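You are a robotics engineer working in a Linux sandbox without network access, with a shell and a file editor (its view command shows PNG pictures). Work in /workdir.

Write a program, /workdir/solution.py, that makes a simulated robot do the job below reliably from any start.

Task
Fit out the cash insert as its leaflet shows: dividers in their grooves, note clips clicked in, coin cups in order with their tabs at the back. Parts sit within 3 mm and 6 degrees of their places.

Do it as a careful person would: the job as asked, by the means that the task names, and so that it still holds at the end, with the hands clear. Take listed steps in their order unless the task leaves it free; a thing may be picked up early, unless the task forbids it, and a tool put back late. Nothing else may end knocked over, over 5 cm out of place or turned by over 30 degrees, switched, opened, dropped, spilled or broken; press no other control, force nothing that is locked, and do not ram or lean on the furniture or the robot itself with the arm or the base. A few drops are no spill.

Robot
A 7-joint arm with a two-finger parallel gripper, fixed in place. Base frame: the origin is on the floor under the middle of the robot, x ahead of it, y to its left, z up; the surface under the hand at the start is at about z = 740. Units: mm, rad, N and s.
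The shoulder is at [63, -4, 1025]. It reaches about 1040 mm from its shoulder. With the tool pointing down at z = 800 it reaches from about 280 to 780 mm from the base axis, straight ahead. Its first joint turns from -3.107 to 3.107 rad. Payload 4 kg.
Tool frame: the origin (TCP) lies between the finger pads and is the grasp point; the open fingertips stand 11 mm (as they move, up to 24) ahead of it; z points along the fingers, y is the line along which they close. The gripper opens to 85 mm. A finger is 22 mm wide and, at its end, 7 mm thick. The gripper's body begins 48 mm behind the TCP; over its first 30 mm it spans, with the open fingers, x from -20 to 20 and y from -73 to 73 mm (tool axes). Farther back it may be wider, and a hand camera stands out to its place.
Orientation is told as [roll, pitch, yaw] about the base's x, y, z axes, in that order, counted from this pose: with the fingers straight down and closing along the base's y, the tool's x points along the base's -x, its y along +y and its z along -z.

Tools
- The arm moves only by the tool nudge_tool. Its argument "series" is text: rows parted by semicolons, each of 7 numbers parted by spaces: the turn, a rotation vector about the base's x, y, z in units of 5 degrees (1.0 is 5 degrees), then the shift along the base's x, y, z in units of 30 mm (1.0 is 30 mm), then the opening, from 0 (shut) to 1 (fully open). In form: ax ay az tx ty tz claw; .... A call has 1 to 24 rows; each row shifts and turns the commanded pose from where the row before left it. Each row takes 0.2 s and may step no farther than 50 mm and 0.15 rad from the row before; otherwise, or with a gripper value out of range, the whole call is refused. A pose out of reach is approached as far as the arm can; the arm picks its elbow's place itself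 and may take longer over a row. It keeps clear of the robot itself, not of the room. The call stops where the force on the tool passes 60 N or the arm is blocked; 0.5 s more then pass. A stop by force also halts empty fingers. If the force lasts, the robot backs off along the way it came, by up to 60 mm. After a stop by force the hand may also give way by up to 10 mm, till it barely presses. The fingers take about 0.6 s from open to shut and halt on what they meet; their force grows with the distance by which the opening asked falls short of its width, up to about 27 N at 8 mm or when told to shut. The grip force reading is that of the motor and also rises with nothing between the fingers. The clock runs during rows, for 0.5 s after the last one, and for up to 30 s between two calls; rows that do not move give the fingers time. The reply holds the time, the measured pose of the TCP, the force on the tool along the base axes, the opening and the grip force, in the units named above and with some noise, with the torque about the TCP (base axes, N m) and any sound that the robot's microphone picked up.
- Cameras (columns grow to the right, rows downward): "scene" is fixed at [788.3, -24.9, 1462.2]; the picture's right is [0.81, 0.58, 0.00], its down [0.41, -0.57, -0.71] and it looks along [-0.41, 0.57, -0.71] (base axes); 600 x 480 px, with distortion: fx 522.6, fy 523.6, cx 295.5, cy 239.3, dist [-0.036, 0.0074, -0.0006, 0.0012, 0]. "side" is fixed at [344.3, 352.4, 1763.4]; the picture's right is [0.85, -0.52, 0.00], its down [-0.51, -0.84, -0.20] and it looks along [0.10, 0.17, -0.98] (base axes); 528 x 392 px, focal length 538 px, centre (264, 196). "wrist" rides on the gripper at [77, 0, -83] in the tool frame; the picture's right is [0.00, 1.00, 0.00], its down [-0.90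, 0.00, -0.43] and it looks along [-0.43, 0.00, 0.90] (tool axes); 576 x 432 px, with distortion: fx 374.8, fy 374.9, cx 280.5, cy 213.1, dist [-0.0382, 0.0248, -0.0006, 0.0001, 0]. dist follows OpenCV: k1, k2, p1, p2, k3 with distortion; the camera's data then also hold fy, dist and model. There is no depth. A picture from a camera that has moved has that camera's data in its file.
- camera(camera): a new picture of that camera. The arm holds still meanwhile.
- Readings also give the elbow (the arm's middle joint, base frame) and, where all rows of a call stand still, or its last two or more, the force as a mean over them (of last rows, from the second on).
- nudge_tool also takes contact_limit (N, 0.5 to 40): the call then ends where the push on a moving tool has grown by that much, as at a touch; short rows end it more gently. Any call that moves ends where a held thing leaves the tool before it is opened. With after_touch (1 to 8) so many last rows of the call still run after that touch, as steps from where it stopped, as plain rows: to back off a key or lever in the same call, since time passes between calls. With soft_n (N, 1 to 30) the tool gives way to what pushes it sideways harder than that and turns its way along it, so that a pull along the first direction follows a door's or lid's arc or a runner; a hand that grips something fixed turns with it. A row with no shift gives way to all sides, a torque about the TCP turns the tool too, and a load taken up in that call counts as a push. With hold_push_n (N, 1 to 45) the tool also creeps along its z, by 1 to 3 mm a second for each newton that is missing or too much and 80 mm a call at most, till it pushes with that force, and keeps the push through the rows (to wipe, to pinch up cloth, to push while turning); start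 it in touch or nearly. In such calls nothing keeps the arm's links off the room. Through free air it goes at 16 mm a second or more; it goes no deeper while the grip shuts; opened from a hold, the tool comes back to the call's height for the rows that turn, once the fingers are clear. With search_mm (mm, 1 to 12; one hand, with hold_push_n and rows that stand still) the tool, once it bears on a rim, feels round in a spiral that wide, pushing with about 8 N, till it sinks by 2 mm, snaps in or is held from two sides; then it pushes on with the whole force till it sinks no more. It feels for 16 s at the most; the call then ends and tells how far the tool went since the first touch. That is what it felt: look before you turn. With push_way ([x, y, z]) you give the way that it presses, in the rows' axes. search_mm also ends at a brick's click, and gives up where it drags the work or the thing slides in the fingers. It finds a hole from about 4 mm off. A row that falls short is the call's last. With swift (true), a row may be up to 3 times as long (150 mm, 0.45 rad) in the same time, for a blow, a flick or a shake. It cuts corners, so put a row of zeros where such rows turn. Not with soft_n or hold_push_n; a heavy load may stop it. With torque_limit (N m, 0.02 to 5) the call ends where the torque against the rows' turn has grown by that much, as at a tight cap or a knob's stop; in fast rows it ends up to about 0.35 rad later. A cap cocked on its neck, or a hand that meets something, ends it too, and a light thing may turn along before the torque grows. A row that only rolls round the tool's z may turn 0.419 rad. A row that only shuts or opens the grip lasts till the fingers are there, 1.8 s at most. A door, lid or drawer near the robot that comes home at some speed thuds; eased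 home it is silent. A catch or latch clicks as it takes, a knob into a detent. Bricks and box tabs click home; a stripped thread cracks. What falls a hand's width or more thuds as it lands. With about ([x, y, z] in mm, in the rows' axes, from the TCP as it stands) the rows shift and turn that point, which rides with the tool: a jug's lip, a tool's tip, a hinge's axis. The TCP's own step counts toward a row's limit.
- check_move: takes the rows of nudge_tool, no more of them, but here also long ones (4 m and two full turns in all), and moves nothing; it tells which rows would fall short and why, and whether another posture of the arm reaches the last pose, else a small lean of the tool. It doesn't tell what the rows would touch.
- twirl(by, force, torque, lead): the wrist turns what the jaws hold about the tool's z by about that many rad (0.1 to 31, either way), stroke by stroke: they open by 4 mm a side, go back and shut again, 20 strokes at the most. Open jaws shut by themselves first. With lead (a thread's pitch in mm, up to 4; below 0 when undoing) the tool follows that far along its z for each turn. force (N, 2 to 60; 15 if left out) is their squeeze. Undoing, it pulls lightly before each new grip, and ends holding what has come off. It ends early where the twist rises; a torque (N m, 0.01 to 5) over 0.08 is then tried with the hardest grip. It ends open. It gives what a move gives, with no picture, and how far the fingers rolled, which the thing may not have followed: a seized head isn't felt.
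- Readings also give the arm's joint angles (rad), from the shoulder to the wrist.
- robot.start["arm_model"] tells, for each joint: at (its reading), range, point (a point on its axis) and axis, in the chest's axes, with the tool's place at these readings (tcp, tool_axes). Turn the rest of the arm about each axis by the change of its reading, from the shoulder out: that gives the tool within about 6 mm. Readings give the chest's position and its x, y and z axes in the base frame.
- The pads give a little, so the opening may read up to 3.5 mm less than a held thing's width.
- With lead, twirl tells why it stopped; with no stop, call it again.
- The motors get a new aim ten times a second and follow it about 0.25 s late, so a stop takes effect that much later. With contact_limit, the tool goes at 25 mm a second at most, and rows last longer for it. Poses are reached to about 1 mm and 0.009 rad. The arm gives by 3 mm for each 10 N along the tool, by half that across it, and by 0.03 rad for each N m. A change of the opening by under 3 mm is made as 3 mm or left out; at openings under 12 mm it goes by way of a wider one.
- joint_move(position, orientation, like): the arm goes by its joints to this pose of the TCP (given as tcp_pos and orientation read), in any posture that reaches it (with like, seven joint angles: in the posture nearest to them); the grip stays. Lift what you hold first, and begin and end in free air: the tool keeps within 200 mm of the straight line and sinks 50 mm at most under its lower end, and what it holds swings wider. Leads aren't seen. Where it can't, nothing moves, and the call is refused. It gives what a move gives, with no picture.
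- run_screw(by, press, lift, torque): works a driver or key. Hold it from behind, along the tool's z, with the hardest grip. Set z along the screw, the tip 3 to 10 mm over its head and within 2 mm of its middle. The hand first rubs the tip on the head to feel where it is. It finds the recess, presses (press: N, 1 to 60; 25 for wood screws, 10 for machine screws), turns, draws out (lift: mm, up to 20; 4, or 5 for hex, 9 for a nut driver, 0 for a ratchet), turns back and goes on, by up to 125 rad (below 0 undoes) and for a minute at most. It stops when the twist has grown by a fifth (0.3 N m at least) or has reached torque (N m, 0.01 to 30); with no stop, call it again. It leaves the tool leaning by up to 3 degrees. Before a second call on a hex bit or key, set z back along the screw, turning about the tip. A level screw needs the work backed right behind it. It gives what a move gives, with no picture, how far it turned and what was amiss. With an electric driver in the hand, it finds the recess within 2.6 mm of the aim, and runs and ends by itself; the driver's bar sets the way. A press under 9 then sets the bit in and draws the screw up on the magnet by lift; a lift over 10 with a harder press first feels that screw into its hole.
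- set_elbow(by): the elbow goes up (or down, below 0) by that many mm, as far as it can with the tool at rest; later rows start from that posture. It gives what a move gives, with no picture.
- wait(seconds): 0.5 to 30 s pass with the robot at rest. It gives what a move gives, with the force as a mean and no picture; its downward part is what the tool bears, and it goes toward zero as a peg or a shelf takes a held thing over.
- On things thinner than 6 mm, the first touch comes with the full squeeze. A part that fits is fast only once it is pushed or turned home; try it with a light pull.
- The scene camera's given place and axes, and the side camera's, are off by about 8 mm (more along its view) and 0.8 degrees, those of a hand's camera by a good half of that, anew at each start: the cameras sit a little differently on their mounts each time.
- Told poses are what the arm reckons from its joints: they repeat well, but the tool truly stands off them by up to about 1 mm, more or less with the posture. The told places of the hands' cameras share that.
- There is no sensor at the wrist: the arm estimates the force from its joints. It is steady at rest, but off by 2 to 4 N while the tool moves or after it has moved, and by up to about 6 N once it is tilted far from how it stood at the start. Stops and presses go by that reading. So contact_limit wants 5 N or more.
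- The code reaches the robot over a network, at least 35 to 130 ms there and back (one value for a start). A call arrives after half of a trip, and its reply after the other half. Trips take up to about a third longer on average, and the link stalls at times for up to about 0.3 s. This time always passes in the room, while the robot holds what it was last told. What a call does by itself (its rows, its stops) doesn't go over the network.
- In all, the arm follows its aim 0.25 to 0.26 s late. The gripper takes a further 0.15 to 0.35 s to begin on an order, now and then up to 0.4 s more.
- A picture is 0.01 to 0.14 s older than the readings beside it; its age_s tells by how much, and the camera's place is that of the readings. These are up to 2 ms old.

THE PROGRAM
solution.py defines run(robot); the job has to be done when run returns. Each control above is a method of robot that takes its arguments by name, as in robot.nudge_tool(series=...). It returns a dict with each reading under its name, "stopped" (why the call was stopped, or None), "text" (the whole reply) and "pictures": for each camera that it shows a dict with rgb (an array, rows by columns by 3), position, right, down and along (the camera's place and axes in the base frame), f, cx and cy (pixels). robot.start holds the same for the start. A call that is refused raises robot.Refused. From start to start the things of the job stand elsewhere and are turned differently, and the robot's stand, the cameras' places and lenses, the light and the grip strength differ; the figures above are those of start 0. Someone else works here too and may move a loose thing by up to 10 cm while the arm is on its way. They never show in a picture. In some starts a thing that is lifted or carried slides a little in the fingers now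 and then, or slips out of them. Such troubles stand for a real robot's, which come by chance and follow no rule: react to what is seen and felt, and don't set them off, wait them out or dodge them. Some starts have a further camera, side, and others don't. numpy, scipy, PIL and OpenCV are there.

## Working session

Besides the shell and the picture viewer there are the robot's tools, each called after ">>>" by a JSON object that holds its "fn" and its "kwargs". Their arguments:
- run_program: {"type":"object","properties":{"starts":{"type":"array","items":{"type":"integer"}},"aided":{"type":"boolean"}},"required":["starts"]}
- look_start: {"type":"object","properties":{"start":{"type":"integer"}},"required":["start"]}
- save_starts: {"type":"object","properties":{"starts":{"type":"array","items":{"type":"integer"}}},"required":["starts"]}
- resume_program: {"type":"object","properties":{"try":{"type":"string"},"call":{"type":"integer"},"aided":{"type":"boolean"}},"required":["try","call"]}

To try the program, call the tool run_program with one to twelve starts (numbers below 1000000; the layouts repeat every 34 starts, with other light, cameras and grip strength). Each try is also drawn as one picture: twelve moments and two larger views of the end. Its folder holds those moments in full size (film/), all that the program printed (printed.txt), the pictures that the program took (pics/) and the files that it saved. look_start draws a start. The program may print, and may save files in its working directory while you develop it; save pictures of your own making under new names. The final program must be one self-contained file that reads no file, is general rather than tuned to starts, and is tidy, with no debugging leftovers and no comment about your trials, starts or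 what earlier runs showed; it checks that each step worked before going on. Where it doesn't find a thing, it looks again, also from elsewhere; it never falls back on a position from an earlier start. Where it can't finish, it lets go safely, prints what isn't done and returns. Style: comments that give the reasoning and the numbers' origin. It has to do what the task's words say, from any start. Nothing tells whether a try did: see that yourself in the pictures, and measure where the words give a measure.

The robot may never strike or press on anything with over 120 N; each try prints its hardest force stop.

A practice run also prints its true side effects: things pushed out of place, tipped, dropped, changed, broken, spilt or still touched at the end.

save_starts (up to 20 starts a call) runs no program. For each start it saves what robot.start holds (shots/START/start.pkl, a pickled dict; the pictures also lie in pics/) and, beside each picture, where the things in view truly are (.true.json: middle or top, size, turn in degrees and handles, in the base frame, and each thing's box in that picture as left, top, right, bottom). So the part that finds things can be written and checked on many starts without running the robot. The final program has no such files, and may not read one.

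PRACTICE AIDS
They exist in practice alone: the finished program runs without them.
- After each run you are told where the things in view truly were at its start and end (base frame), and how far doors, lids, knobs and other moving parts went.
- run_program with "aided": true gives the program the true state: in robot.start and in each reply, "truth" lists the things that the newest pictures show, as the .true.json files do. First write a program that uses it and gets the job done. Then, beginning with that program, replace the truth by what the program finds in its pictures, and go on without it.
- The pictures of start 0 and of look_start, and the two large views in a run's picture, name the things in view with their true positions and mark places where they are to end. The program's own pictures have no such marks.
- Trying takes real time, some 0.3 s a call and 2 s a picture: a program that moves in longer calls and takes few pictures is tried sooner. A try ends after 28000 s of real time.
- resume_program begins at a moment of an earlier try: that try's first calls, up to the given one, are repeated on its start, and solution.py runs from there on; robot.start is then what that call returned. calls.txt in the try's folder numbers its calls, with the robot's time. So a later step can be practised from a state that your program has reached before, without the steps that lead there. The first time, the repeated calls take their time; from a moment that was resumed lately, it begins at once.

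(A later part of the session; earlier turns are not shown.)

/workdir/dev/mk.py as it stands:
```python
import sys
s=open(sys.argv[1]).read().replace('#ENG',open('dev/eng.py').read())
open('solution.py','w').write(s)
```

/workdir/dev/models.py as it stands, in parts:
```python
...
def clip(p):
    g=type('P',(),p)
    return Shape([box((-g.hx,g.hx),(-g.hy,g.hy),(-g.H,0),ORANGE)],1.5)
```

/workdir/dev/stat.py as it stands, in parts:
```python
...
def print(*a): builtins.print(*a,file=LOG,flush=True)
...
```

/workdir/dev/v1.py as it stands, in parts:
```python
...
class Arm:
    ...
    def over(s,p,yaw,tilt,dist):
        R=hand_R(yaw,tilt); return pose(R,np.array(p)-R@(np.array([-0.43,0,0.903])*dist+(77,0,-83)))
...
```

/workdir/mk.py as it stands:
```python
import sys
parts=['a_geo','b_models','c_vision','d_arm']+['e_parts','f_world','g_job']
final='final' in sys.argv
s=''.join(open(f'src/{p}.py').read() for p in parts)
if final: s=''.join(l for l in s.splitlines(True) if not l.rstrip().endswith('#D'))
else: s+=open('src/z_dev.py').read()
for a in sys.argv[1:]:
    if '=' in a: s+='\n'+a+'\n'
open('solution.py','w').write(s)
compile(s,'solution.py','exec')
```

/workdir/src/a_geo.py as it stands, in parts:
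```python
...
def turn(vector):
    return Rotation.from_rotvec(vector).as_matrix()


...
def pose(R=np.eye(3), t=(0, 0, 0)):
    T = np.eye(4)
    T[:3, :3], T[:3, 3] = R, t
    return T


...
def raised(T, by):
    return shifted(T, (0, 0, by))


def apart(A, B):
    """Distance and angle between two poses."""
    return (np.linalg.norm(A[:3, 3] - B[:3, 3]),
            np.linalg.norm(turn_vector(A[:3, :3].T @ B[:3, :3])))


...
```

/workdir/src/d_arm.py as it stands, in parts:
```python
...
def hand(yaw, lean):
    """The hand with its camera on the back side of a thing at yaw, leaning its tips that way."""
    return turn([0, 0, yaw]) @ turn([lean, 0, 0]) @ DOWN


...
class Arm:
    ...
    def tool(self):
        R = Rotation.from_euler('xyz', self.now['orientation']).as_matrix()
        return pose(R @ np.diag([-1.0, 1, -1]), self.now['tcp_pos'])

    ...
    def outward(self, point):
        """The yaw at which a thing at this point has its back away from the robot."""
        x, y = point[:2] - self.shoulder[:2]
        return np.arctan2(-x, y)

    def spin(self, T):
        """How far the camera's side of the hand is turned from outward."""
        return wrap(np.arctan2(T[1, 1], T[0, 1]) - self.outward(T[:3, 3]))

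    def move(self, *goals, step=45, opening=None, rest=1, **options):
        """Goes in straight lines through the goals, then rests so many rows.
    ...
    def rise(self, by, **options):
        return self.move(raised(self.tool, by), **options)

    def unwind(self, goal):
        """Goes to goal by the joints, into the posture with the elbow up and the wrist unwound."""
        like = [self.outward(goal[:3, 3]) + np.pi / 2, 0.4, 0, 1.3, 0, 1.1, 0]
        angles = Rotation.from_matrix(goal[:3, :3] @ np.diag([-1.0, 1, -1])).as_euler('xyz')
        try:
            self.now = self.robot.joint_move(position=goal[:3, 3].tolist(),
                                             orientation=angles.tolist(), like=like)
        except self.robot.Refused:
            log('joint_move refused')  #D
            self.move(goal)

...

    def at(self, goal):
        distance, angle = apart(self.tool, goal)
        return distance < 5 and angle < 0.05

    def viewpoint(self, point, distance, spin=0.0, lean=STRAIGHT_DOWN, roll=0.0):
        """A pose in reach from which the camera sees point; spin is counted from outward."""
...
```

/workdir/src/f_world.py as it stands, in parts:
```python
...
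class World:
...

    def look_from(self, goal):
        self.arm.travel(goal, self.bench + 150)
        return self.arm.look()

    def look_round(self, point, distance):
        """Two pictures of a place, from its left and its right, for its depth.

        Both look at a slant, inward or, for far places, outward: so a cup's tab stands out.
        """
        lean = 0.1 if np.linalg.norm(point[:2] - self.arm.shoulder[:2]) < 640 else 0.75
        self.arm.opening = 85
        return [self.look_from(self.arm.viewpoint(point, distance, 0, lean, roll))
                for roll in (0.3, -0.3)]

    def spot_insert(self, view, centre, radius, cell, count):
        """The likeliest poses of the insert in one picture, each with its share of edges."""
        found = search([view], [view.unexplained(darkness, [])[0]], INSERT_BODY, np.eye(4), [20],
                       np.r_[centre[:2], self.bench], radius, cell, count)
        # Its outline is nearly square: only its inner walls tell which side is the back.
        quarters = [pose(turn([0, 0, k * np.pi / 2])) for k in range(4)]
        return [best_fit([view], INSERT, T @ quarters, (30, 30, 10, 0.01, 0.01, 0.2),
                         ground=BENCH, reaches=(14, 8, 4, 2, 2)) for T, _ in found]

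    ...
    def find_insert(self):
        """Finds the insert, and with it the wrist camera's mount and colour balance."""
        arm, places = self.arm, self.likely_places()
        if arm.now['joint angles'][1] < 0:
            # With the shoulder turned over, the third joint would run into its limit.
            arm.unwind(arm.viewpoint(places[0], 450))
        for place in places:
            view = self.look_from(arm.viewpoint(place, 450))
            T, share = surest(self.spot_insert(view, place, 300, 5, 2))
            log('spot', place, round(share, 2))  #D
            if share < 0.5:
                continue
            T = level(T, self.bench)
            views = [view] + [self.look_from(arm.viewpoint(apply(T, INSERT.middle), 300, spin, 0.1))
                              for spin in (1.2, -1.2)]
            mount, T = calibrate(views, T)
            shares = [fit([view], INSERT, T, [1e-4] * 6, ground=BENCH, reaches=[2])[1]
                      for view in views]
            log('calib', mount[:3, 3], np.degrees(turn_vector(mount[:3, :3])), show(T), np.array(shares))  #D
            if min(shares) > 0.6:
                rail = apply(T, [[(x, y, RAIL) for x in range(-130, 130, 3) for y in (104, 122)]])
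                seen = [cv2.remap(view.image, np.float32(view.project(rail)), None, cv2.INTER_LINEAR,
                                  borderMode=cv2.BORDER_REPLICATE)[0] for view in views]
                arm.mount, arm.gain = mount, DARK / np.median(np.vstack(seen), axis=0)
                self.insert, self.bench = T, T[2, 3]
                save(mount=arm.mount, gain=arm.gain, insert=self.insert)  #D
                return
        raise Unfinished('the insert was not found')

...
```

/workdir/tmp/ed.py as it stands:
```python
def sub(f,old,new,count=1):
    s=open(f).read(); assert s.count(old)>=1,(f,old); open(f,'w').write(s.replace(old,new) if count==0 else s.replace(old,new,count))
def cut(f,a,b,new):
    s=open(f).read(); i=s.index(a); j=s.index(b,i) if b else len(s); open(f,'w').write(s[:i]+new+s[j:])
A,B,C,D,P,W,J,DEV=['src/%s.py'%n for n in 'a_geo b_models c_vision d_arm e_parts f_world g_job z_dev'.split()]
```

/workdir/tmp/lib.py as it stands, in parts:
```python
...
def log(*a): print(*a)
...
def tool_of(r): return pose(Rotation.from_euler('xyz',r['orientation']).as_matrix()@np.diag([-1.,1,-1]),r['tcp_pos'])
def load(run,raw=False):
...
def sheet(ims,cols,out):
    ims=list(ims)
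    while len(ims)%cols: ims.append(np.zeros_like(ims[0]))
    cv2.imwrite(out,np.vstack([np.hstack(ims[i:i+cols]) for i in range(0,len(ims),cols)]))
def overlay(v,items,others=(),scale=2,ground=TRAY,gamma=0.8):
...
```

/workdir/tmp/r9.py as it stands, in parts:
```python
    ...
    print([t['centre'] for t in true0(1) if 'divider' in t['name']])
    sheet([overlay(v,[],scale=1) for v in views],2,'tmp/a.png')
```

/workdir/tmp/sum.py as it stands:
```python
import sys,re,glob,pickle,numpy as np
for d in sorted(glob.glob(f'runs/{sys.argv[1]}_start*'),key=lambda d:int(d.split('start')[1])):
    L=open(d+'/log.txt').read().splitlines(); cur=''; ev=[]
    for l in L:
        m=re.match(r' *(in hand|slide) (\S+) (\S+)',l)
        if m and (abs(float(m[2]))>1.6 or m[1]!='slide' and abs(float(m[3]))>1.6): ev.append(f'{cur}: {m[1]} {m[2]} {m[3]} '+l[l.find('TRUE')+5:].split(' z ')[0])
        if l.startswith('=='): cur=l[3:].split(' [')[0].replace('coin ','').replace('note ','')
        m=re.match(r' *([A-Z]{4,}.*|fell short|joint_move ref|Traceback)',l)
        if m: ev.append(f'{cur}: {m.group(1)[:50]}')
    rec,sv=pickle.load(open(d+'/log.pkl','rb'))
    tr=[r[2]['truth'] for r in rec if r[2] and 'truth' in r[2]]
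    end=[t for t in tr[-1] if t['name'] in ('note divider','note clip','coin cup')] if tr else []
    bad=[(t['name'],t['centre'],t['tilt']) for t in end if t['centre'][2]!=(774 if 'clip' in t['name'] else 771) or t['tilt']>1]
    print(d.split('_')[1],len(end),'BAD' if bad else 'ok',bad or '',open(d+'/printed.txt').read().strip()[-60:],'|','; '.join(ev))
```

>>> {"fn": "run_program", "kwargs": {"starts": [1,16,22,7], "aided": true}}

```text
start 1: the program ran to its end; ended at 485 s after 355 calls; force stops 0; side effects: none; picture: runs/017_start1/film.png
truly, at the start (base frame, mm): spare cash insert middle [305.0, 511.0, 760.0], turned -42.0 degrees; note divider middle [562.0, 449.0, 769.0], turned -47.0 degrees; note divider middle [595.0, 414.0, 769.0], turned -47.0 degrees; note divider middle [628.0, 379.0, 769.0], turned -47.0 degrees; coin cup middle [48.0, 679.0, 769.0], turned -40.0 degrees; coin cup middle [178.0, 836.0, 769.0], turned -40.0 degrees; coin cup middle [176.0, 708.0, 769.0], turned -40.0 degrees; coin cup middle [110.0, 628.0, 769.0], turned -40.0 degrees; coin cup middle [115.0, 759.0, 769.0], turned -40.0 degrees; note clip middle [448.0, 359.0, 770.0], turned -47.0 degrees; note clip middle [475.0, 330.0, 770.0], turned -47.0 degrees; note clip middle [502.0, 301.0, 770.0], turned -47.0 degrees; note clip middle [529.0, 271.0, 770.0], turned -47.0 degrees; narrow parts tray middle [536.0, 360.0, 759.0], turned -47.0 degrees
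truly, at the end (base frame, mm): spare cash insert middle [305.0, 511.0, 760.0], turned -42.0 degrees; note divider middle [277.0, 579.0, 771.0], turned -42.0 degrees; note divider middle [326.0, 534.0, 771.0], turned -42.0 degrees; note divider middle [376.0, 489.0, 771.0], turned -42.0 degrees; coin cup middle [173.0, 520.0, 771.0], turned -42.0 degrees; coin cup middle [212.0, 485.0, 771.0], turned -42.0 degrees; coin cup middle [252.0, 450.0, 771.0], turned -42.0 degrees; coin cup middle [291.0, 414.0, 771.0], turned -42.0 degrees; coin cup middle [331.0, 379.0, 771.0], turned -42.0 degrees; note clip middle [381.0, 546.0, 774.0], turned -42.0 degrees; note clip middle [430.0, 502.0, 774.0], turned -43.0 degrees; note clip middle [282.0, 634.0, 774.0], turned -42.0 degrees; note clip middle [332.0, 590.0, 774.0], turned -41.0 degrees; narrow parts tray middle [145.0, 734.0, 746.0], turned -40.0 degrees; cash insert leaflet middle [589.0, 746.0, 873.0], turned -40.0 degrees; narrow parts tray middle [537.0, 359.0, 759.0], turned -47.0 degrees
The insert is fitted out.

start 16: the program ran to its end; ended at 525 s after 349 calls; force stops 0; side effects: none; picture: runs/017_start16/film.png
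truly, at the start (base frame, mm): spare cash insert middle [484.0, 402.0, 760.0], turned -144.0 degrees; note divider middle [672.0, 291.0, 769.0], turned -43.0 degrees; note divider middle [707.0, 258.0, 769.0], turned -43.0 degrees; note divider middle [742.0, 225.0, 769.0], turned -43.0 degrees; coin cup middle [190.0, 541.0, 769.0], turned -46.0 degrees; coin cup middle [337.0, 682.0, 769.0], turned -46.0 degrees; coin cup middle [321.0, 555.0, 769.0], turned -46.0 degrees; coin cup middle [246.0, 483.0, 769.0], turned -46.0 degrees; coin cup middle [265.0, 613.0, 769.0], turned -46.0 degrees; note clip middle [564.0, 192.0, 770.0], turned -43.0 degrees; note clip middle [594.0, 165.0, 770.0], turned -43.0 degrees; note clip middle [623.0, 138.0, 770.0], turned -43.0 degrees; note clip middle [652.0, 110.0, 770.0], turned -43.0 degrees; narrow parts tray middle [653.0, 199.0, 759.0], turned -43.0 degrees
truly, at the end (base frame, mm): spare cash insert middle [483.0, 401.0, 760.0], turned -144.0 degrees; note divider middle [447.0, 337.0, 771.0], turned -144.0 degrees; note divider middle [501.0, 376.0, 771.0], turned -144.0 degrees; note divider middle [555.0, 415.0, 771.0], turned -144.0 degrees; coin cup middle [523.0, 529.0, 771.0], turned -144.0 degrees; coin cup middle [480.0, 499.0, 771.0], turned -145.0 degrees; coin cup middle [437.0, 468.0, 771.0], turned -145.0 degrees; coin cup middle [392.0, 437.0, 771.0], turned -144.0 degrees; coin cup middle [349.0, 406.0, 771.0], turned -144.0 degrees; note clip middle [609.0, 397.0, 774.0], turned -145.0 degrees; note clip middle [446.0, 281.0, 774.0], turned -144.0 degrees; note clip middle [501.0, 319.0, 774.0], turned -145.0 degrees; note clip middle [555.0, 358.0, 774.0], turned -144.0 degrees; cash insert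 leaflet middle [718.0, 589.0, 873.0], turned -46.0 degrees; narrow parts tray middle [293.0, 584.0, 746.0], turned -46.0 degrees; narrow parts tray middle [652.0, 200.0, 759.0], turned -42.0 degrees
truly, parts that move: minus key slides from 0 (shut) to 3 (open) mm: -0 at the start, -0 to -0 on the way, -0 at the end; drawer lock key turns from 0 (shut) to 90 (open) degrees: 0 at the start, 0 to 0 on the way, 0 at the end
The insert is fitted out.

start 22: the program ran to its end; ended at 496 s after 345 calls; force stops 0; side effects: none; picture: runs/017_start22/film.png
truly, at the start (base frame, mm): spare cash insert middle [414.0, 353.0, 760.0], turned 53.0 degrees; note divider middle [608.0, 235.0, 769.0], turned -41.0 degrees; note divider middle [644.0, 204.0, 769.0], turned -41.0 degrees; note divider middle [680.0, 172.0, 769.0], turned -41.0 degrees; coin cup middle [91.0, 441.0, 769.0], turned -44.0 degrees; coin cup middle [233.0, 587.0, 769.0], turned -44.0 degrees; coin cup middle [221.0, 460.0, 769.0], turned -44.0 degrees; coin cup middle [148.0, 385.0, 769.0], turned -44.0 degrees; coin cup middle [163.0, 516.0, 769.0], turned -44.0 degrees; note clip middle [504.0, 133.0, 770.0], turned -41.0 degrees; note clip middle [534.0, 107.0, 770.0], turned -41.0 degrees; note clip middle [564.0, 81.0, 770.0], turned -41.0 degrees; note clip middle [594.0, 54.0, 770.0], turned -41.0 degrees; narrow parts tray middle [592.0, 143.0, 759.0], turned -41.0 degrees; narrow parts tray middle [192.0, 488.0, 746.0], turned -44.0 degrees
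truly, at the end (base frame, mm): spare cash insert middle [414.0, 353.0, 760.0], turned 53.0 degrees; note divider middle [429.0, 425.0, 771.0], turned 53.0 degrees; note divider middle [349.0, 320.0, 771.0], turned 53.0 degrees; note divider middle [389.0, 372.0, 771.0], turned 53.0 degrees; coin cup middle [414.0, 220.0, 771.0], turned 53.0 degrees; coin cup middle [446.0, 261.0, 771.0], turned 53.0 degrees; coin cup middle [478.0, 304.0, 771.0], turned 53.0 degrees; coin cup middle [511.0, 346.0, 771.0], turned 53.0 degrees; coin cup middle [543.0, 389.0, 771.0], turned 52.0 degrees; note clip middle [293.0, 320.0, 774.0], turned 53.0 degrees; note clip middle [373.0, 426.0, 774.0], turned 53.0 degrees; note clip middle [333.0, 373.0, 774.0], turned 53.0 degrees; note clip middle [414.0, 479.0, 774.0], turned 52.0 degrees; cash insert leaflet middle [660.0, 557.0, 873.0], turned -44.0 degrees; narrow parts tray middle [192.0, 488.0, 746.0], turned -44.0 degrees; narrow parts tray middle [592.0, 143.0, 759.0], turned -41.0 degrees
The insert is fitted out.

start 7: the program ran to its end; ended at 518 s after 362 calls; force stops 0; side effects: none; picture: runs/017_start7/film.png
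truly, at the start (base frame, mm): spare cash insert middle [272.0, 491.0, 760.0], turned -50.0 degrees; note divider middle [488.0, 377.0, 769.0], turned -40.0 degrees; note divider middle [524.0, 346.0, 769.0], turned -40.0 degrees; note divider middle [561.0, 315.0, 769.0], turned -40.0 degrees; coin cup middle [-19.0, 622.0, 769.0], turned -45.0 degrees; coin cup middle [126.0, 765.0, 769.0], turned -45.0 degrees; coin cup middle [111.0, 638.0, 769.0], turned -45.0 degrees; coin cup middle [37.0, 565.0, 769.0], turned -45.0 degrees; coin cup middle [55.0, 695.0, 769.0], turned -45.0 degrees; note clip middle [385.0, 274.0, 770.0], turned -40.0 degrees; note clip middle [415.0, 248.0, 770.0], turned -40.0 degrees; note clip middle [446.0, 222.0, 770.0], turned -40.0 degrees; note clip middle [476.0, 196.0, 770.0], turned -40.0 degrees; narrow parts tray middle [473.0, 285.0, 759.0], turned -40.0 degrees; cash insert leaflet middle [543.0, 640.0, 873.0], turned -48.0 degrees
truly, at the end (base frame, mm): spare cash insert middle [272.0, 491.0, 760.0], turned -50.0 degrees; note divider middle [339.0, 461.0, 771.0], turned -49.0 degrees; note divider middle [296.0, 512.0, 771.0], turned -50.0 degrees; note divider middle [253.0, 563.0, 771.0], turned -50.0 degrees; coin cup middle [140.0, 521.0, 771.0], turned -50.0 degrees; coin cup middle [175.0, 480.0, 771.0], turned -50.0 degrees; coin cup middle [210.0, 439.0, 771.0], turned -50.0 degrees; coin cup middle [244.0, 398.0, 771.0], turned -50.0 degrees; coin cup middle [278.0, 358.0, 771.0], turned -50.0 degrees; note clip middle [266.0, 617.0, 774.0], turned -50.0 degrees; note clip middle [395.0, 464.0, 774.0], turned -49.0 degrees; note clip middle [352.0, 515.0, 774.0], turned -50.0 degrees; note clip middle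 [309.0, 566.0, 774.0], turned -50.0 degrees; narrow parts tray middle [83.0, 666.0, 746.0], turned -45.0 degrees; cash insert leaflet middle [543.0, 640.0, 873.0], turned -48.0 degrees
truly, parts that move: minus key slides from 0 (shut) to 3 (open) mm: -0 at the start, -0 to -0 on the way, -0 at the end; void key slides from 0 (shut) to 3 (open) mm: -0 at the start, -0 to -0 on the way, -0 at the end
The insert is fitted out.
```

```bash
cd /workdir; python3 tmp/sum.py 017; grep -h cpu runs/017*/log.txt; grep -h "home?" runs/017*/log.txt | awk '{for(i=1;i<=NF;i++) if($i ~ /^0\.[0-9]+$/){print $2,$i;break}}' | sort | awk '{k=$1; if(!(k in m)||$2<m[k])m[k]=$2; n[k]++} END{for(k in m)print k,m[k],n[k]}'; grep -h "  approach" runs/017*/log.txt | sed 's/.*\] \(0\.[0-9]*\) .*/\1/' | sort | head -5; python3 mk.py final; cp solution.py tmp/final1.py; wc solution.py; python3 -m pyflakes solution.py 2>&1 | head
```

```text
start1 12 ok  The insert is fitted out. | green cup: BLOCKED [-0.1  0.9 20.9] [0.1 0.2 0.1]; green cup: BLOCKED [ 0.3  1.  22. ] [ 0.4 -0.1  0. ]
start7 12 ok  The insert is fitted out. | divider 2: slide 15.7 TRUE [ 0.5  0.8 -0.1] tilt 0; divider 3: slide 16.0 TRUE [ 0.6  1.6 -0.4] tilt 0; clip 3: in hand 1.0 3.5 [ 0.6  0.1 -0.9] tilt 3; clip 3: in hand 1.5 3.5 [ 0.2  1.2 -0.3] tilt 0; green cup: DROPPED; green cup: AGAIN green coin cup; green cup: TRACE 0.92 0.41 [115.2 641.4 743.9] [  0.6  -0.9 -; red cup: in hand 0.5 2.0 [-0.6  1.5  0.1] tilt 2; red cup: in hand 0.5 2.0 [0.3 1.4 0. ] tilt 1; red cup: in hand 1.0 2.0 [0.5 1.5 0.6] tilt 0
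start16 12 ok  The insert is fitted out. | clip 2: fell short; clip 2: REFUSED joint_move it found no way there; nothing ; clip 2: joint_move ref
start22 12 ok  The insert is fitted out. | 
cpu 50.404087777
cpu 49.404708153
cpu 49.412919142
cpu 57.571650298
divider 0.77 24
red 0.64 8
yellow 0.62 8
white 0.66 8
note 0.5 32
green 0.54 8
blue 0.58 8
0.41
0.43
0.44
0.45
0.45
 1426  9064 69246 solution.py
python3.13: No module named pyflakes
```

```bash
cd /workdir; grep -n -A42 "== green" runs/017_start1/log.txt | cut -c1-210 | sed -n 12,60p; echo; grep -B8 -A12 "fell short" runs/017_start16/log.txt | cut -c1-420
```

```text
526-   #265 t378 [195.3, 730.4, 844.3] F [0.0, -0.3, -0.5] w 43.2 0.1   
527-   #266 pic
528-  approach [176.1 707.3 744. ] [ -0. 0.  -39.9] 0.41 [-0.18 -0.7   0.07] TRUE [-0.5  0.5  0. ] tilt 0 z 769.0
529-   #267 t379 [195.5, 729.4, 836.1] F [-0.2, -0.3, -1.2] w 43.2 0.1   
530-   #268 t381 [194.7, 729.7, 800.6] F [-0.5, 1.4, 0.7] w 43.2 0.1 {'contact_limit': 10}  
531-   #269 t382 [194.3, 730.3, 800.3] F [-0.8, 0.5, 0.6] w 34.1 27.9   
532-   #270 pic
533-   #271 t384 [194.4, 730.6, 825.3] F [-1.2, -0.7, -2.7] w 34.1 27.6   
534-   #272 t385 [194.1, 730.3, 866.0] F [-0.2, 0.6, -0.3] w 34.1 28.2   
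535-   #273 t387 [272.0, 470.7, 866.7] F [0.1, 0.3, 0.9] w 34.1 27.5   
536-   #274 pic
537-  in hand 0.0 0.0 0.87 0.87 TRUE [ 0.3  0.5 -0.4] tilt 0 z 835.0
538-  insert 0.86 [-0.06 -0.06  0.22]
539-   #275 t389 [271.6, 471.8, 843.5] F [-1.0, 1.4, 0.1] w 34.1 27.5 {'contact_limit': 10}  
540-   #276 t390 [271.7, 471.7, 843.4] F [-0.7, 1.3, 0.0] w 34.1 27.6   
541-   #277 pic
542-  in hand 0.0 0.0 0.9 0.9 TRUE [ 0.1 -0.  -0.1] tilt 0 z 812.0
543-  insert 0.74 [-0.3   0.15  0.11]
544-   #278 t392 [270.3, 470.5, 840.1] F [-0.3, 0.9, 0.3] w 34.1 27.9   
545-   #279 t394 [271.6, 471.9, 823.5] F [0.1, 1.2, -0.7] w 34.1 27.6 {'contact_limit': 10} stopped in row 7: the force on the tool changed by as much as was asked; the commanded pose now lies on the row's line
546-   #280 pic
547-  in hand 0.5 0.0 0.89 0.89 TRUE [ 0.1 -0.1  0.3] tilt 0 z 792.0
548-  BLOCKED [-0.1  0.9 20.9] [0.1 0.2 0.1]
549-   #281 t396 [271.6, 471.4, 853.0] F [-0.6, -0.2, 0.2] w 34.1 28.1   
550-   #282 pic
551-  in hand 0.0 0.0 0.88 0.88 TRUE [-0.4  0.4  0.2] tilt 0 z 822.0
552-  insert 0.77 [-0.14  0.04 -0.13]
553-   #283 t397 [270.7, 471.6, 839.9] F [-0.9, 0.5, 0.1] w 34.1 28.2   
554-   #284 t399 [271.4, 471.8, 823.6] F [-1.6, 1.0, 0.6] w 34.1 27.5 {'contact_limit': 10} stopped in row 7: the force on the tool changed by as much as was asked; the commanded pose now lies on the row's line
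555-   #285 pic
556-  in hand -0.5 0.0 0.88 0.88 TRUE [ 0.1 -0.1 -0.6] tilt 1 z 792.0
557-  BLOCKED [ 0.3  1.  22. ] [ 0.4 -0.1  0. ]

  approach [676.2 137.1 778.6] [  3.3   0.1 -42.4] 0.5 [0.68 0.1  0.01] TRUE [-0.2 -0.1 -0.8] tilt 3 z 770.0
   #132 t213 [674.2, 135.0, 842.5] F [-0.4, 0.9, 0.9] w 27.9 0.0   
   #133 t215 [674.1, 133.8, 805.5] F [1.3, 1.6, 1.6] w 27.9 0.1 {'contact_limit': 10}  
   #134 t216 [674.0, 133.8, 805.8] F [0.7, -0.2, 1.6] w 23.9 40.6   
   #135 pic
   #136 t219 [673.0, 136.9, 831.1] F [1.8, 1.3, 0.3] w 23.9 39.6   
   #137 t220 [674.2, 132.3, 838.3] F [0.1, 1.2, 0.7] w 23.9 39.8   
   #138 t221 [673.7, 131.2, 849.3] F [1.6, 1.1, -0.5] w 23.9 40.1   
fell short (223.42735198077133, 1.7581965037856289) clock: 221.4
tcp_pos: [673.7, 131.2, 849.3]
orientation: [-0.009, 0.153, -2.327]
wrist_force: [1.6, 1.1, -0.5]
wrist_torque: [-0.14, 0.34, 0.1]
grip_width: 23.9
grip_force: 40.1
joint angles: [-0.312, 1.478, -1.808, 1.199, -1.567, -1.672, 3.061]
elbow: [454.1, -140.9, 1069.8]
out of reach, approache
   REFUSED joint_move it found no way there; nothing moved
joint_move refused
   #140 t225 [575.9, 331.5, 866.2] F [0.9, 1.2, 1.0] w 23.9 39.3   
```

```bash
cd /workdir; grep -A62 "== green" runs/017_start1/log.txt | cut -c1-210 | sed -n 44,56p; cat > tmp/r10.py <<'E'
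exec(open('tmp/lib.py').read())
rec,sv=pickle.load(open('runs/%s/log.pkl'%sys.argv[1],'rb')); a,b=int(sys.argv[2]),int(sys.argv[3])
r=type('R',(),{})(); r.start=rec[0][2]; arm=Arm(r); last=None
for n,(name,k,out) in enumerate(rec):
    if a<=n<=b and out and 'joint angles' in out:
        j=np.array(out['joint angles']); T=tool_of(out)
        if last is None or np.abs(j-last).max()>0.15: print(n,name,out['tcp_pos'],j,'elbow',out['elbow'],'spin %.2f'%arm.spin(T),'tilt %.2f'%np.arccos(-T[2,2]),'OUT' if 'out of reach' in out['text'] else ''); last=j
E
python3 tmp/r10.py 017_start16 0 190
```

```text
   #286 t401 [271.4, 471.7, 851.7] F [-0.7, 0.9, -1.2] w 34.1 27.7   
   #287 pic
  in hand 0.0 0.0 0.9 0.9 TRUE [0.2 0.3 0.5] tilt 0 z 821.0
  insert 0.78 [ 0.04 -0.04  0.02]
   #288 t402 [269.7, 471.6, 840.0] F [-0.6, 1.3, 0.5] w 34.1 27.7   
   #289 t405 [271.0, 471.5, 802.0] F [-0.4, -0.7, 9.4] w 34.1 28.3 {'contact_limit': 10}  
   #290 pic
  in hand 0.0 -0.5 0.87 0.85 TRUE [0.4 0.6 0.2] tilt 0 z 771.0
   #291 t407 [270.9, 471.4, 802.2] F [-0.5, 0.8, 1.1] w 42.7 0.0   
   #292 t408 [271.3, 471.5, 827.9] F [0.0, 0.5, -0.7] w 42.7 0.2   
   #293 t410 [271.4, 471.6, 878.0] F [0.2, -0.3, -0.8] w 42.7 0.1   
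   #294 t411 [292.8, 445.6, 900.6] F [-0.8, -0.2, 1.1] w 85.2 0.0   
   #295 pic
0 start [498.0, 142.9, 1012.1] [-0.19  0.51 -0.81  1.46  0.37  1.33  2.5 ] elbow [256.0, -46.1, 1394.0] spin 2.82 tilt 0.00 
1 nudge_tool [458.7, 371.9, 1082.5] [ 0.57  0.27 -0.22  1.54  0.08  0.9  -0.06] elbow [153.9, 53.8, 1431.0] spin -0.00 tilt 0.45 
3 nudge_tool [467.9, 435.3, 951.2] [ 0.56  0.78 -0.46  1.08  0.24  1.3   1.02] elbow [312.0, 150.9, 1326.1] spin 1.15 tilt 0.10 
5 nudge_tool [510.8, 391.9, 953.1] [ 0.85  0.74  0.19  1.08 -0.04  1.3  -1.13] elbow [250.9, 210.1, 1336.1] spin -1.15 tilt 0.10 
7 nudge_tool [232.8, 623.7, 1062.7] [ 1.14  0.53 -0.28  1.21  0.2   0.98 -0.13] elbow [154.1, 189.1, 1389.2] spin -0.00 tilt 0.44 
9 nudge_tool [349.9, 496.6, 1062.0] [ 0.87  0.35 -0.24  1.49  0.12  0.87 -0.08] elbow [155.9, 104.9, 1421.1] spin 0.01 tilt 0.44 
11 nudge_tool [572.8, 264.7, 1061.6] [ 0.45  0.34 -0.03  1.48  0.01  0.88 -0.  ] elbow [190.1, 56.9, 1421.0] spin -0.00 tilt 0.44 
13 nudge_tool [693.9, 142.3, 1061.9] [ 0.27  0.52  0.09  1.21 -0.07  0.98  0.06] elbow [262.1, 50.1, 1390.0] spin 0.00 tilt 0.44 
15 nudge_tool [681.9, 162.9, 898.4] [-0.36  0.76 -0.67  1.83 -0.49 -0.02  0.7 ] elbow [326.0, -108.0, 1333.1] spin 0.06 tilt 0.80 
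17 nudge_tool [655.2, 239.1, 897.7] [ 0.96  0.69  0.59  1.87 -0.94 -0.05  0.79] elbow [222.0, 218.0, 1346.0] spin -0.07 tilt 0.80 
19 nudge_tool [742.2, 224.7, 821.2] [ 0.41  1.16  0.44  0.64 -0.48  1.31  0.7 ] elbow [417.0, 150.0, 1188.9] spin 0.51 tilt 0.10 
27 nudge_tool [555.6, 417.6, 871.0] [ 1.04  1.07  0.88  0.88 -0.65  1.43 -1.35] elbow [252.9, 317.0, 1222.0] spin -1.64 tilt 0.10 
30 nudge_tool [551.5, 414.2, 804.5] [ 1.07  1.13  0.87  1.   -0.7   1.27 -1.31] elbow [249.9, 332.8, 1199.0] spin -1.65 tilt 0.10 
39 nudge_tool [522.4, 342.7, 881.5] [-0.11  0.74 -0.77  2.05 -0.18 -0.18  0.43] elbow [339.2, -37.0, 1337.9] spin 0.06 tilt 0.79 
41 nudge_tool [479.0, 394.9, 881.5] [ 1.02  0.58  0.08  2.08 -1.03 -0.42  0.96] elbow [186.0, 194.0, 1375.9] spin -0.06 tilt 0.80 
43 nudge_tool [649.5, 191.5, 898.0] [-0.35  0.74 -0.71  1.9  -0.18 -0.05  0.4 ] elbow [320.9, -103.9, 1337.8] spin 0.07 tilt 0.80 
45 nudge_tool [620.4, 266.8, 897.2] [ 0.98  0.64  0.5   1.93 -1.09 -0.14  0.96] elbow [207.7, 208.0, 1359.1] spin -0.07 tilt 0.80 
47 nudge_tool [706.2, 257.2, 821.7] [ 0.53  1.1   0.51  0.83 -0.54  1.23  0.7 ] elbow [387.0, 184.0, 1214.1] spin 0.44 tilt 0.10 
55 nudge_tool [500.4, 377.7, 870.2] [ 1.21  0.96  0.99  1.26 -0.69  1.28 -1.22] elbow [189.9, 323.1, 1262.0] spin -1.66 tilt 0.10 
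63 nudge_tool [501.4, 377.6, 778.3] [ 1.19  1.07  0.9   1.33 -0.76  1.1  -1.18] elbow [207.0, 341.0, 1222.9] spin -1.65 tilt 0.09 
67 nudge_tool [538.3, 354.4, 899.2] [ 0.68  0.79  0.4   1.24 -0.64  1.23  0.55] elbow [298.2, 184.1, 1318.9] spin 0.07 tilt 0.31 
69 nudge_tool [484.1, 416.2, 901.3] [ 1.29  0.84  0.73  1.26 -0.24  1.11  0.04] elbow [153.8, 303.1, 1301.0] spin -0.07 tilt 0.32 
71 nudge_tool [619.9, 220.5, 897.7] [-0.4   0.78 -0.86  1.95 -0.93 -0.13  1.21] elbow [327.1, -122.0, 1326.9] spin 0.07 tilt 0.80 
73 nudge_tool [584.9, 292.4, 898.3] [ 0.28  0.68 -0.61  1.97 -1.27 -0.75  1.43] elbow [312.1, 67.1, 1354.8] spin -0.07 tilt 0.80 
75 nudge_tool [671.3, 290.9, 821.3] [ 0.06  1.35 -1.4   0.91 -1.84 -1.48  3.02] elbow [468.9, 12.9, 1121.9] spin 0.37 tilt 0.10 
83 nudge_tool [449.0, 336.5, 871.1] [ 0.24  0.91 -1.03  1.49 -2.25 -1.27  0.78] elbow [382.0, 69.1, 1287.0] spin -1.66 tilt 0.10 
91 nudge_tool [448.3, 337.2, 778.2] [ 0.27  1.05 -0.94  1.56 -2.12 -1.12  0.68] elbow [411.0, 89.0, 1240.0] spin -1.66 tilt 0.10 
95 nudge_tool [483.9, 316.5, 899.8] [-0.17  1.21 -1.56  1.48 -2.13 -1.34  2.55] elbow [443.0, -76.8, 1180.9] spin 0.07 tilt 0.31 
97 nudge_tool [431.4, 376.1, 900.1] [ 0.38  0.99 -1.24  1.49 -1.94 -1.54  2.15] elbow [388.0, 118.9, 1260.0] spin -0.08 tilt 0.32 
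99 nudge_tool [598.4, 156.1, 918.3] [-0.46  1.18 -1.53  1.32 -2.17 -1.4   2.65] elbow [402.9, -181.2, 1189.2] spin 0.09 tilt 0.32 
101 nudge_tool [565.3, 241.4, 918.5] [ 0.08  1.   -1.22  1.34 -1.95 -1.58  2.25] elbow [411.1, 16.9, 1257.1] spin -0.08 tilt 0.31 
103 nudge_tool [585.0, 215.8, 850.5] [-0.25  1.19 -1.41  1.48 -1.91 -1.32  2.79] elbow [434.0, -107.9, 1185.9] spin 0.44 tilt 0.15 
111 nudge_tool [630.1, 370.8, 866.2] [ 0.39  1.23 -1.05  0.64 -2.09 -1.59  1.26] elbow [427.9, 140.9, 1172.2] spin -1.52 tilt 0.10 
122 nudge_tool [571.6, 329.1, 883.8] [-0.34  1.05 -1.23  1.94 -1.2  -0.49  1.66] elbow [398.9, -128.0, 1238.1] spin 0.05 tilt 0.79 
124 nudge_tool [531.8, 384.3, 883.4] [ 0.22  0.92 -1.03  1.95 -1.17 -1.07  1.55] elbow [384.8, 65.0, 1285.1] spin -0.05 tilt 0.80 
126 nudge_tool [679.3, 68.5, 918.1] [-0.48  1.19 -1.41  1.04 -2.23 -1.43  2.79] elbow [398.1, -190.1, 1188.0] spin 0.07 tilt 0.32 
128 nudge_tool [663.4, 158.8, 919.6] [ 0.01  1.05 -1.09  1.05 -1.96 -1.59  2.44] elbow [422.1, -4.0, 1239.0] spin -0.07 tilt 0.32 
130 nudge_tool [672.4, 135.5, 851.2] [-0.31  1.4  -1.67  1.21 -1.67 -1.58  3.04] elbow [450.0, -138.9, 1103.1] spin 0.58 tilt 0.15 
132 nudge_tool [674.2, 135.0, 842.5] [-0.3   1.5  -1.83  1.21 -1.52 -1.69  3.06] elbow [456.9, -136.8, 1059.0] spin 0.60 tilt 0.15 
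140 nudge_tool [575.9, 331.5, 866.2] [ 0.18  1.34 -1.6   1.07 -1.67 -1.77  0.95] elbow [463.9, 60.9, 1126.0] spin -1.52 tilt 0.10 
152 nudge_tool [589.5, 335.3, 904.0] [ 0.    1.43 -1.87  1.05 -1.77 -1.68  2.64] elbow [476.1, -14.1, 1089.8] spin 0.06 tilt 0.31 
154 nudge_tool [541.6, 398.9, 904.0] [ 0.39  1.24 -1.47  1.06 -1.63 -1.79  2.38] elbow [429.0, 142.1, 1168.0] spin -0.06 tilt 0.31 
156 nudge_tool [652.4, 97.1, 918.2] [-0.47  1.37 -1.81  1.16 -1.87 -1.64  2.61] elbow [420.9, -197.0, 1113.0] spin 0.08 tilt 0.31 
158 nudge_tool [630.3, 187.3, 918.9] [-0.02  1.19 -1.47  1.16 -1.69 -1.8   2.3 ] elbow [448.0, -18.0, 1187.0] spin -0.08 tilt 0.31 
160 nudge_tool [644.6, 162.2, 850.7] [-0.31  1.38 -1.64  1.3  -1.72 -1.54  2.98] elbow [448.0, -138.0, 1112.1] spin 0.56 tilt 0.16 
168 nudge_tool [521.8, 291.4, 866.0] [ 0.04  1.21 -1.46  1.38 -1.88 -1.61  0.8 ] elbow [451.8, 6.1, 1178.9] spin -1.52 tilt 0.10 
180 nudge_tool [534.0, 295.4, 901.2] [-0.17  1.38 -1.78  1.36 -1.91 -1.56  2.5 ] elbow [462.9, -82.1, 1113.0] spin 0.07 tilt 0.32 
182 nudge_tool [486.4, 360.2, 902.6] [ 0.3   1.17 -1.47  1.37 -1.73 -1.76  2.18] elbow [432.1, 101.9, 1193.9] spin -0.07 tilt 0.32 
184 nudge_tool [625.8, 126.0, 918.5] [-0.46  1.36 -1.8   1.24 -1.91 -1.61  2.57] elbow [423.0, -191.9, 1119.0] spin 0.08 tilt 0.32 
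186 nudge_tool [598.5, 214.0, 918.3] [ 0.01  1.16 -1.46  1.26 -1.73 -1.77  2.24] elbow [442.9, -7.9, 1199.1] spin -0.08 tilt 0.32 
188 nudge_tool [613.9, 189.0, 851.1] [-0.29  1.35 -1.63  1.4  -1.74 -1.52  2.85] elbow [448.7, -127.9, 1122.0] spin 0.50 tilt 0.15 
```

```bash
cd /workdir; cat > tmp/r11.py <<'E'
exec(open('tmp/lib.py').read())
V,sv,rec=load('017_start1')
for n in (279,284): print(rec[n][2]['text'][:900].replace('\n',' | '))
v=V[280]; sheet([overlay(v,[],scale=2)],1,'tmp/a.png')
E
python3 tmp/r11.py; grep -h -B3 "BLOCKED" runs/01[0-6]*/log.txt | grep BLOCKED | head -20
```

```text
clock: 393.5 | tcp_pos: [271.6, 471.9, 823.5] | orientation: [-0.004, 0.199, -2.302] | wrist_force: [0.1, 1.2, -0.7] | wrist_torque: [0.04, 0.03, 0.3] | grip_width: 34.1 | grip_force: 27.6 | joint angles: [0.483, 1.251, -1.489, 1.754, -1.676, -1.396, 1.749] | elbow: [417.0, 175.1, 1162.9] | joints allow a turn about the tool's z of: [5.76, -1.222] | chest position: [-0.0, -0.1, 1024.9] | chest axes: [[1.0, 0.0, 0.0], [0.0, 1.0, 0.0], [0.0, 0.0, 1.0]] | stopped in row 7: the force on the tool changed by as much as was asked; the commanded pose now lies on the row's line, as far along as the tool got
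clock: 398.9 | tcp_pos: [271.4, 471.8, 823.6] | orientation: [0.002, 0.204, -2.302] | wrist_force: [-1.6, 1.0, 0.6] | wrist_torque: [-0.03, -0.27, 0.12] | grip_width: 34.1 | grip_force: 27.5 | joint angles: [0.487, 1.239, -1.475, 1.759, -1.677, -1.384, 1.74] | elbow: [415.0, 175.9, 1167.8] | joints allow a turn about the tool's z of: [5.76, -1.222] | chest position: [-0.0, -0.1, 1024.9] | chest axes: [[1.0, 0.0, 0.0], [0.0, 1.0, 0.0], [0.0, 0.0, 1.0]] | stopped in row 7: the force on the tool changed by as much as was asked; the commanded pose now lies on the row's line, as far along as the tool got
  BLOCKED, depth 17.0
  BLOCKED, depth 20.1
  BLOCKED, depth 20.1
  BLOCKED, depth 4.8
  BLOCKED, depth 4.5
  BLOCKED, depth 4.3
  BLOCKED, depth 4.5
  BLOCKED, depth 4.2
```

View /workdir/tmp/a.png

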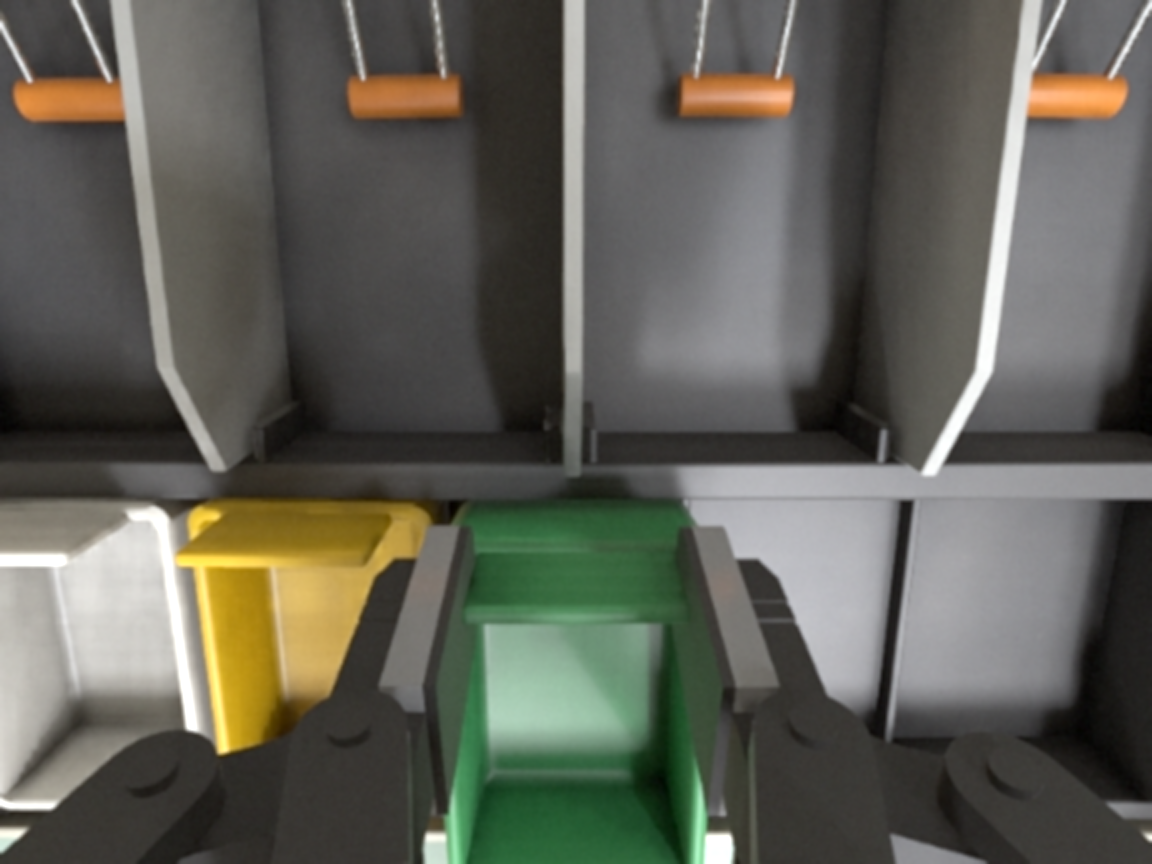

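```bash
cd /workdir; cat > tmp/e1.py <<'E'
exec(open('tmp/ed.py').read())
cut(D,"    def unwind(self, goal):","    def at(self, goal):",'''    def unwind(self):
        """Takes the posture with the elbow up and the wrist unwound.

        That may swing the hand about, so it is done high up and near the robot.
        """
        yaw = self.outward(self.tool[:3, 3])
        place = self.shoulder + turn([0, 0, yaw]) @ (0, 450, 80)
        self.rise(np.clip(place[2] - self.tool[2, 3], 0, 100), rest=0)
        self.move(pose(self.tool[:3, :3], place))
        angles = Rotation.from_matrix(hand(yaw, 0.3) @ np.diag([-1.0, 1, -1])).as_euler('xyz')
        try:
            self.now = self.robot.joint_move(position=place.tolist(), orientation=angles.tolist(),
                                             like=[yaw + np.pi / 2, 0.2, 0, 1.6, 0, 1.0, 0])
        except self.robot.Refused:
            self.now = self.robot.set_elbow(by=200)
        log('UNWIND', self.now['joint angles'])  #D

    def way_to(self, goal, height):
        """The poses on the way to goal, with the TCP at least at this height between them."""
        here = self.tool
        start, end = (raised(T, max(0, height - T[2, 3])) for T in (here, goal))
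        way = [start] if start[2, 3] > here[2, 3] + 3 else []
        # The last joint ends where the camera faces the robot, so the hand never turns through
        # there: half way it has the mean of its two turns, counted from outward.
        spins, middle = (self.spin(start), self.spin(end)), (start[:3, 3] + end[:3, 3]) / 2
        if abs(spins[0] - spins[1]) > 2:
            way.append(pose(hand(self.outward(middle) + np.mean(spins), 0.2), middle))
        return way + ([end, goal] if end[2, 3] > goal[2, 3] else [goal])

    def travel(self, goal, height, **options):
        """Goes to goal at this height or above, unwinding if it falls short; tells if it arrived."""
        if self.move(*self.way_to(goal, height), **options):
            return False
        if not self.at(goal):
            log('fell short', apart(self.tool, goal), self.now['text'][:300])  #D
            self.unwind()
            self.move(*self.way_to(goal, height), **options)
        return self.at(goal)

    @property
    def twisted(self):
        """With the shoulder or the wrist turned over, joints soon run into their limits."""
        angles = self.now['joint angles']
        return angles[1] < -0.05 or angles[5] < 0 and abs(angles[4]) > 1.4

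''')
sub(W,'''        if arm.now['joint angles'][1] < 0:
            # With the shoulder turned over, the third joint would run into its limit.
            arm.unwind(arm.viewpoint(places[0], 450))
''','')
sub(W,'''    def look_from(self, goal):
''','''    def look_from(self, goal):
        if self.arm.twisted:
            self.arm.unwind()
''')
cut(W,"    def look_round(self","    def spot_insert",'''    def look_round(self, point, distance):
        """Two pictures of a place, from its left and its right, for its depth.

        They look inward at a slant, so that a cup's tab stands out. Where that is out of reach
        one of them looks outward: between two such, the wrist would turn over.
        """
        arm = self.arm
        arm.opening = 85
        first = arm.viewpoint(point, distance, 0, 0.1, 0.3)
        lean = 0.1 if first[2, 0] < 0.25 else 0.7
        return [self.look_from(T) for T in (first, arm.viewpoint(point, distance, 0, lean, -0.3))]

''')
E
python3 tmp/e1.py; cat > tmp/r12.py <<'E'
exec(open('tmp/lib.py').read())
for d in sorted(glob.glob('runs/01[3-7]_start*')):
    rec,sv=pickle.load(open(d+'/log.pkl','rb'))
    J=np.array([o['joint angles'] for n,k,o in rec if o and 'joint angles' in o])
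    print(d[5:],J[0][1],J[1:].min(0),J[1:].max(0))
E
python3 tmp/r12.py
```

```text
013_start1 0.452 [ 0.64  0.23 -0.34  0.53 -0.43 -2.05 -3.06] [2.25 1.51 2.15 2.19 2.33 1.43 2.39]
013_start10 0.316 [ 0.18  0.22 -0.75  0.55 -0.15 -0.01 -1.31] [1.46 1.2  0.35 2.1  0.68 1.41 1.02]
013_start16 0.51 [ 0.13  0.27 -0.46  0.39 -0.49  0.67 -2.23] [1.47 1.24 0.86 1.74 0.24 1.62 1.02]
013_start2 -0.719 [ 0.26  0.25 -0.92  0.54 -0.16  0.24 -1.11] [1.45 1.18 0.3  1.92 0.73 1.63 2.3 ]
013_start22 0.271 [-0.02  0.11 -0.93  0.9  -0.43  0.47 -0.92] [1.71 1.04 0.63 2.02 0.55 1.47 2.3 ]
013_start28 0.38 [ 0.15  0.49 -0.34  0.22 -0.55  0.24 -1.13] [1.56 1.22 0.72 1.73 0.25 1.53 1.27]
014_start0 0.232 [ 0.25  0.39 -0.76  0.49 -0.36 -0.36 -1.4 ] [1.84 1.29 0.86 2.04 0.78 1.52 1.2 ]
014_start1 0.452 [ 0.46  0.23 -0.52  0.02 -0.36  0.03 -1.24] [1.7  1.41 0.67 2.11 0.35 1.88 1.71]
014_start10 0.316 [ 0.25  0.22 -0.58  0.56 -0.14  0.32 -1.3 ] [1.4  1.17 0.3  1.93 0.45 1.39 1.03]
014_start12 0.279 [ 0.36  0.03 -0.55  0.57 -0.37  0.37 -1.19] [1.79 1.14 0.51 2.1  0.27 1.4  1.13]
014_start5 0.353 [ 0.41  0.31 -0.27  0.02 -0.52  0.22 -1.24] [1.72 1.4  0.75 1.94 0.32 1.53 1.28]
014_start6 0.3 [ 0.48  0.28 -0.04  0.51 -0.48  0.25 -0.87] [ 1.7   1.2   0.77  1.91 -0.04  1.44  1.28]
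014_start7 0.325 [ 0.24  0.2  -0.59  0.53 -0.34  0.22 -1.58] [1.71 1.19 0.69 1.99 0.65 1.43 1.24]
014_start9 0.567 [ 0.14  0.22 -0.55  0.58 -0.27  0.08 -1.03] [1.51 1.17 0.47 2.06 0.33 1.42 1.13]
015_start1 0.452 [-0.26  0.23 -2.23  0.57 -2.73 -2.05 -0.9 ] [2.18 1.59 1.45 2.09 0.45 1.61 3.06]
015_start16 0.51 [-0.4   0.27 -1.41  0.7  -2.62 -1.54 -1.13] [1.26 1.41 0.81 2.   0.23 1.37 3.05]
015_start22 0.271 [-0.58  0.11 -0.81  0.99 -1.15 -0.43 -0.92] [1.51 1.   0.7  2.1  0.17 1.37 1.8 ]
015_start3 0.431 [-0.37  0.4  -2.07  0.03 -2.55 -1.89 -1.29] [2.44 1.49 1.7  2.05 0.52 1.74 3.06]
015_start4 0.286 [-0.54  0.18 -2.04  0.6  -2.65 -1.89 -0.91] [1.9  1.48 1.51 2.08 0.53 1.63 3.06]
015_start8 0.302 [-0.47  0.   -1.4   0.71 -2.63 -1.22 -1.02] [2.4  1.33 2.09 2.09 0.02 1.74 2.69]Traceback (most recent call last):
  File "/workdir/tmp/r12.py", line 3, in <module>
    rec,sv=pickle.load(open(d+'/log.pkl','rb'))
                       ~~~~^^^^^^^^^^^^^^^^^^^
FileNotFoundError: [Errno 2] No such file or directory: 'runs/016_start0/log.pkl'
```

```bash
cd /workdir; python3 mk.py DROP=0.5
```

```text
(no output)
```

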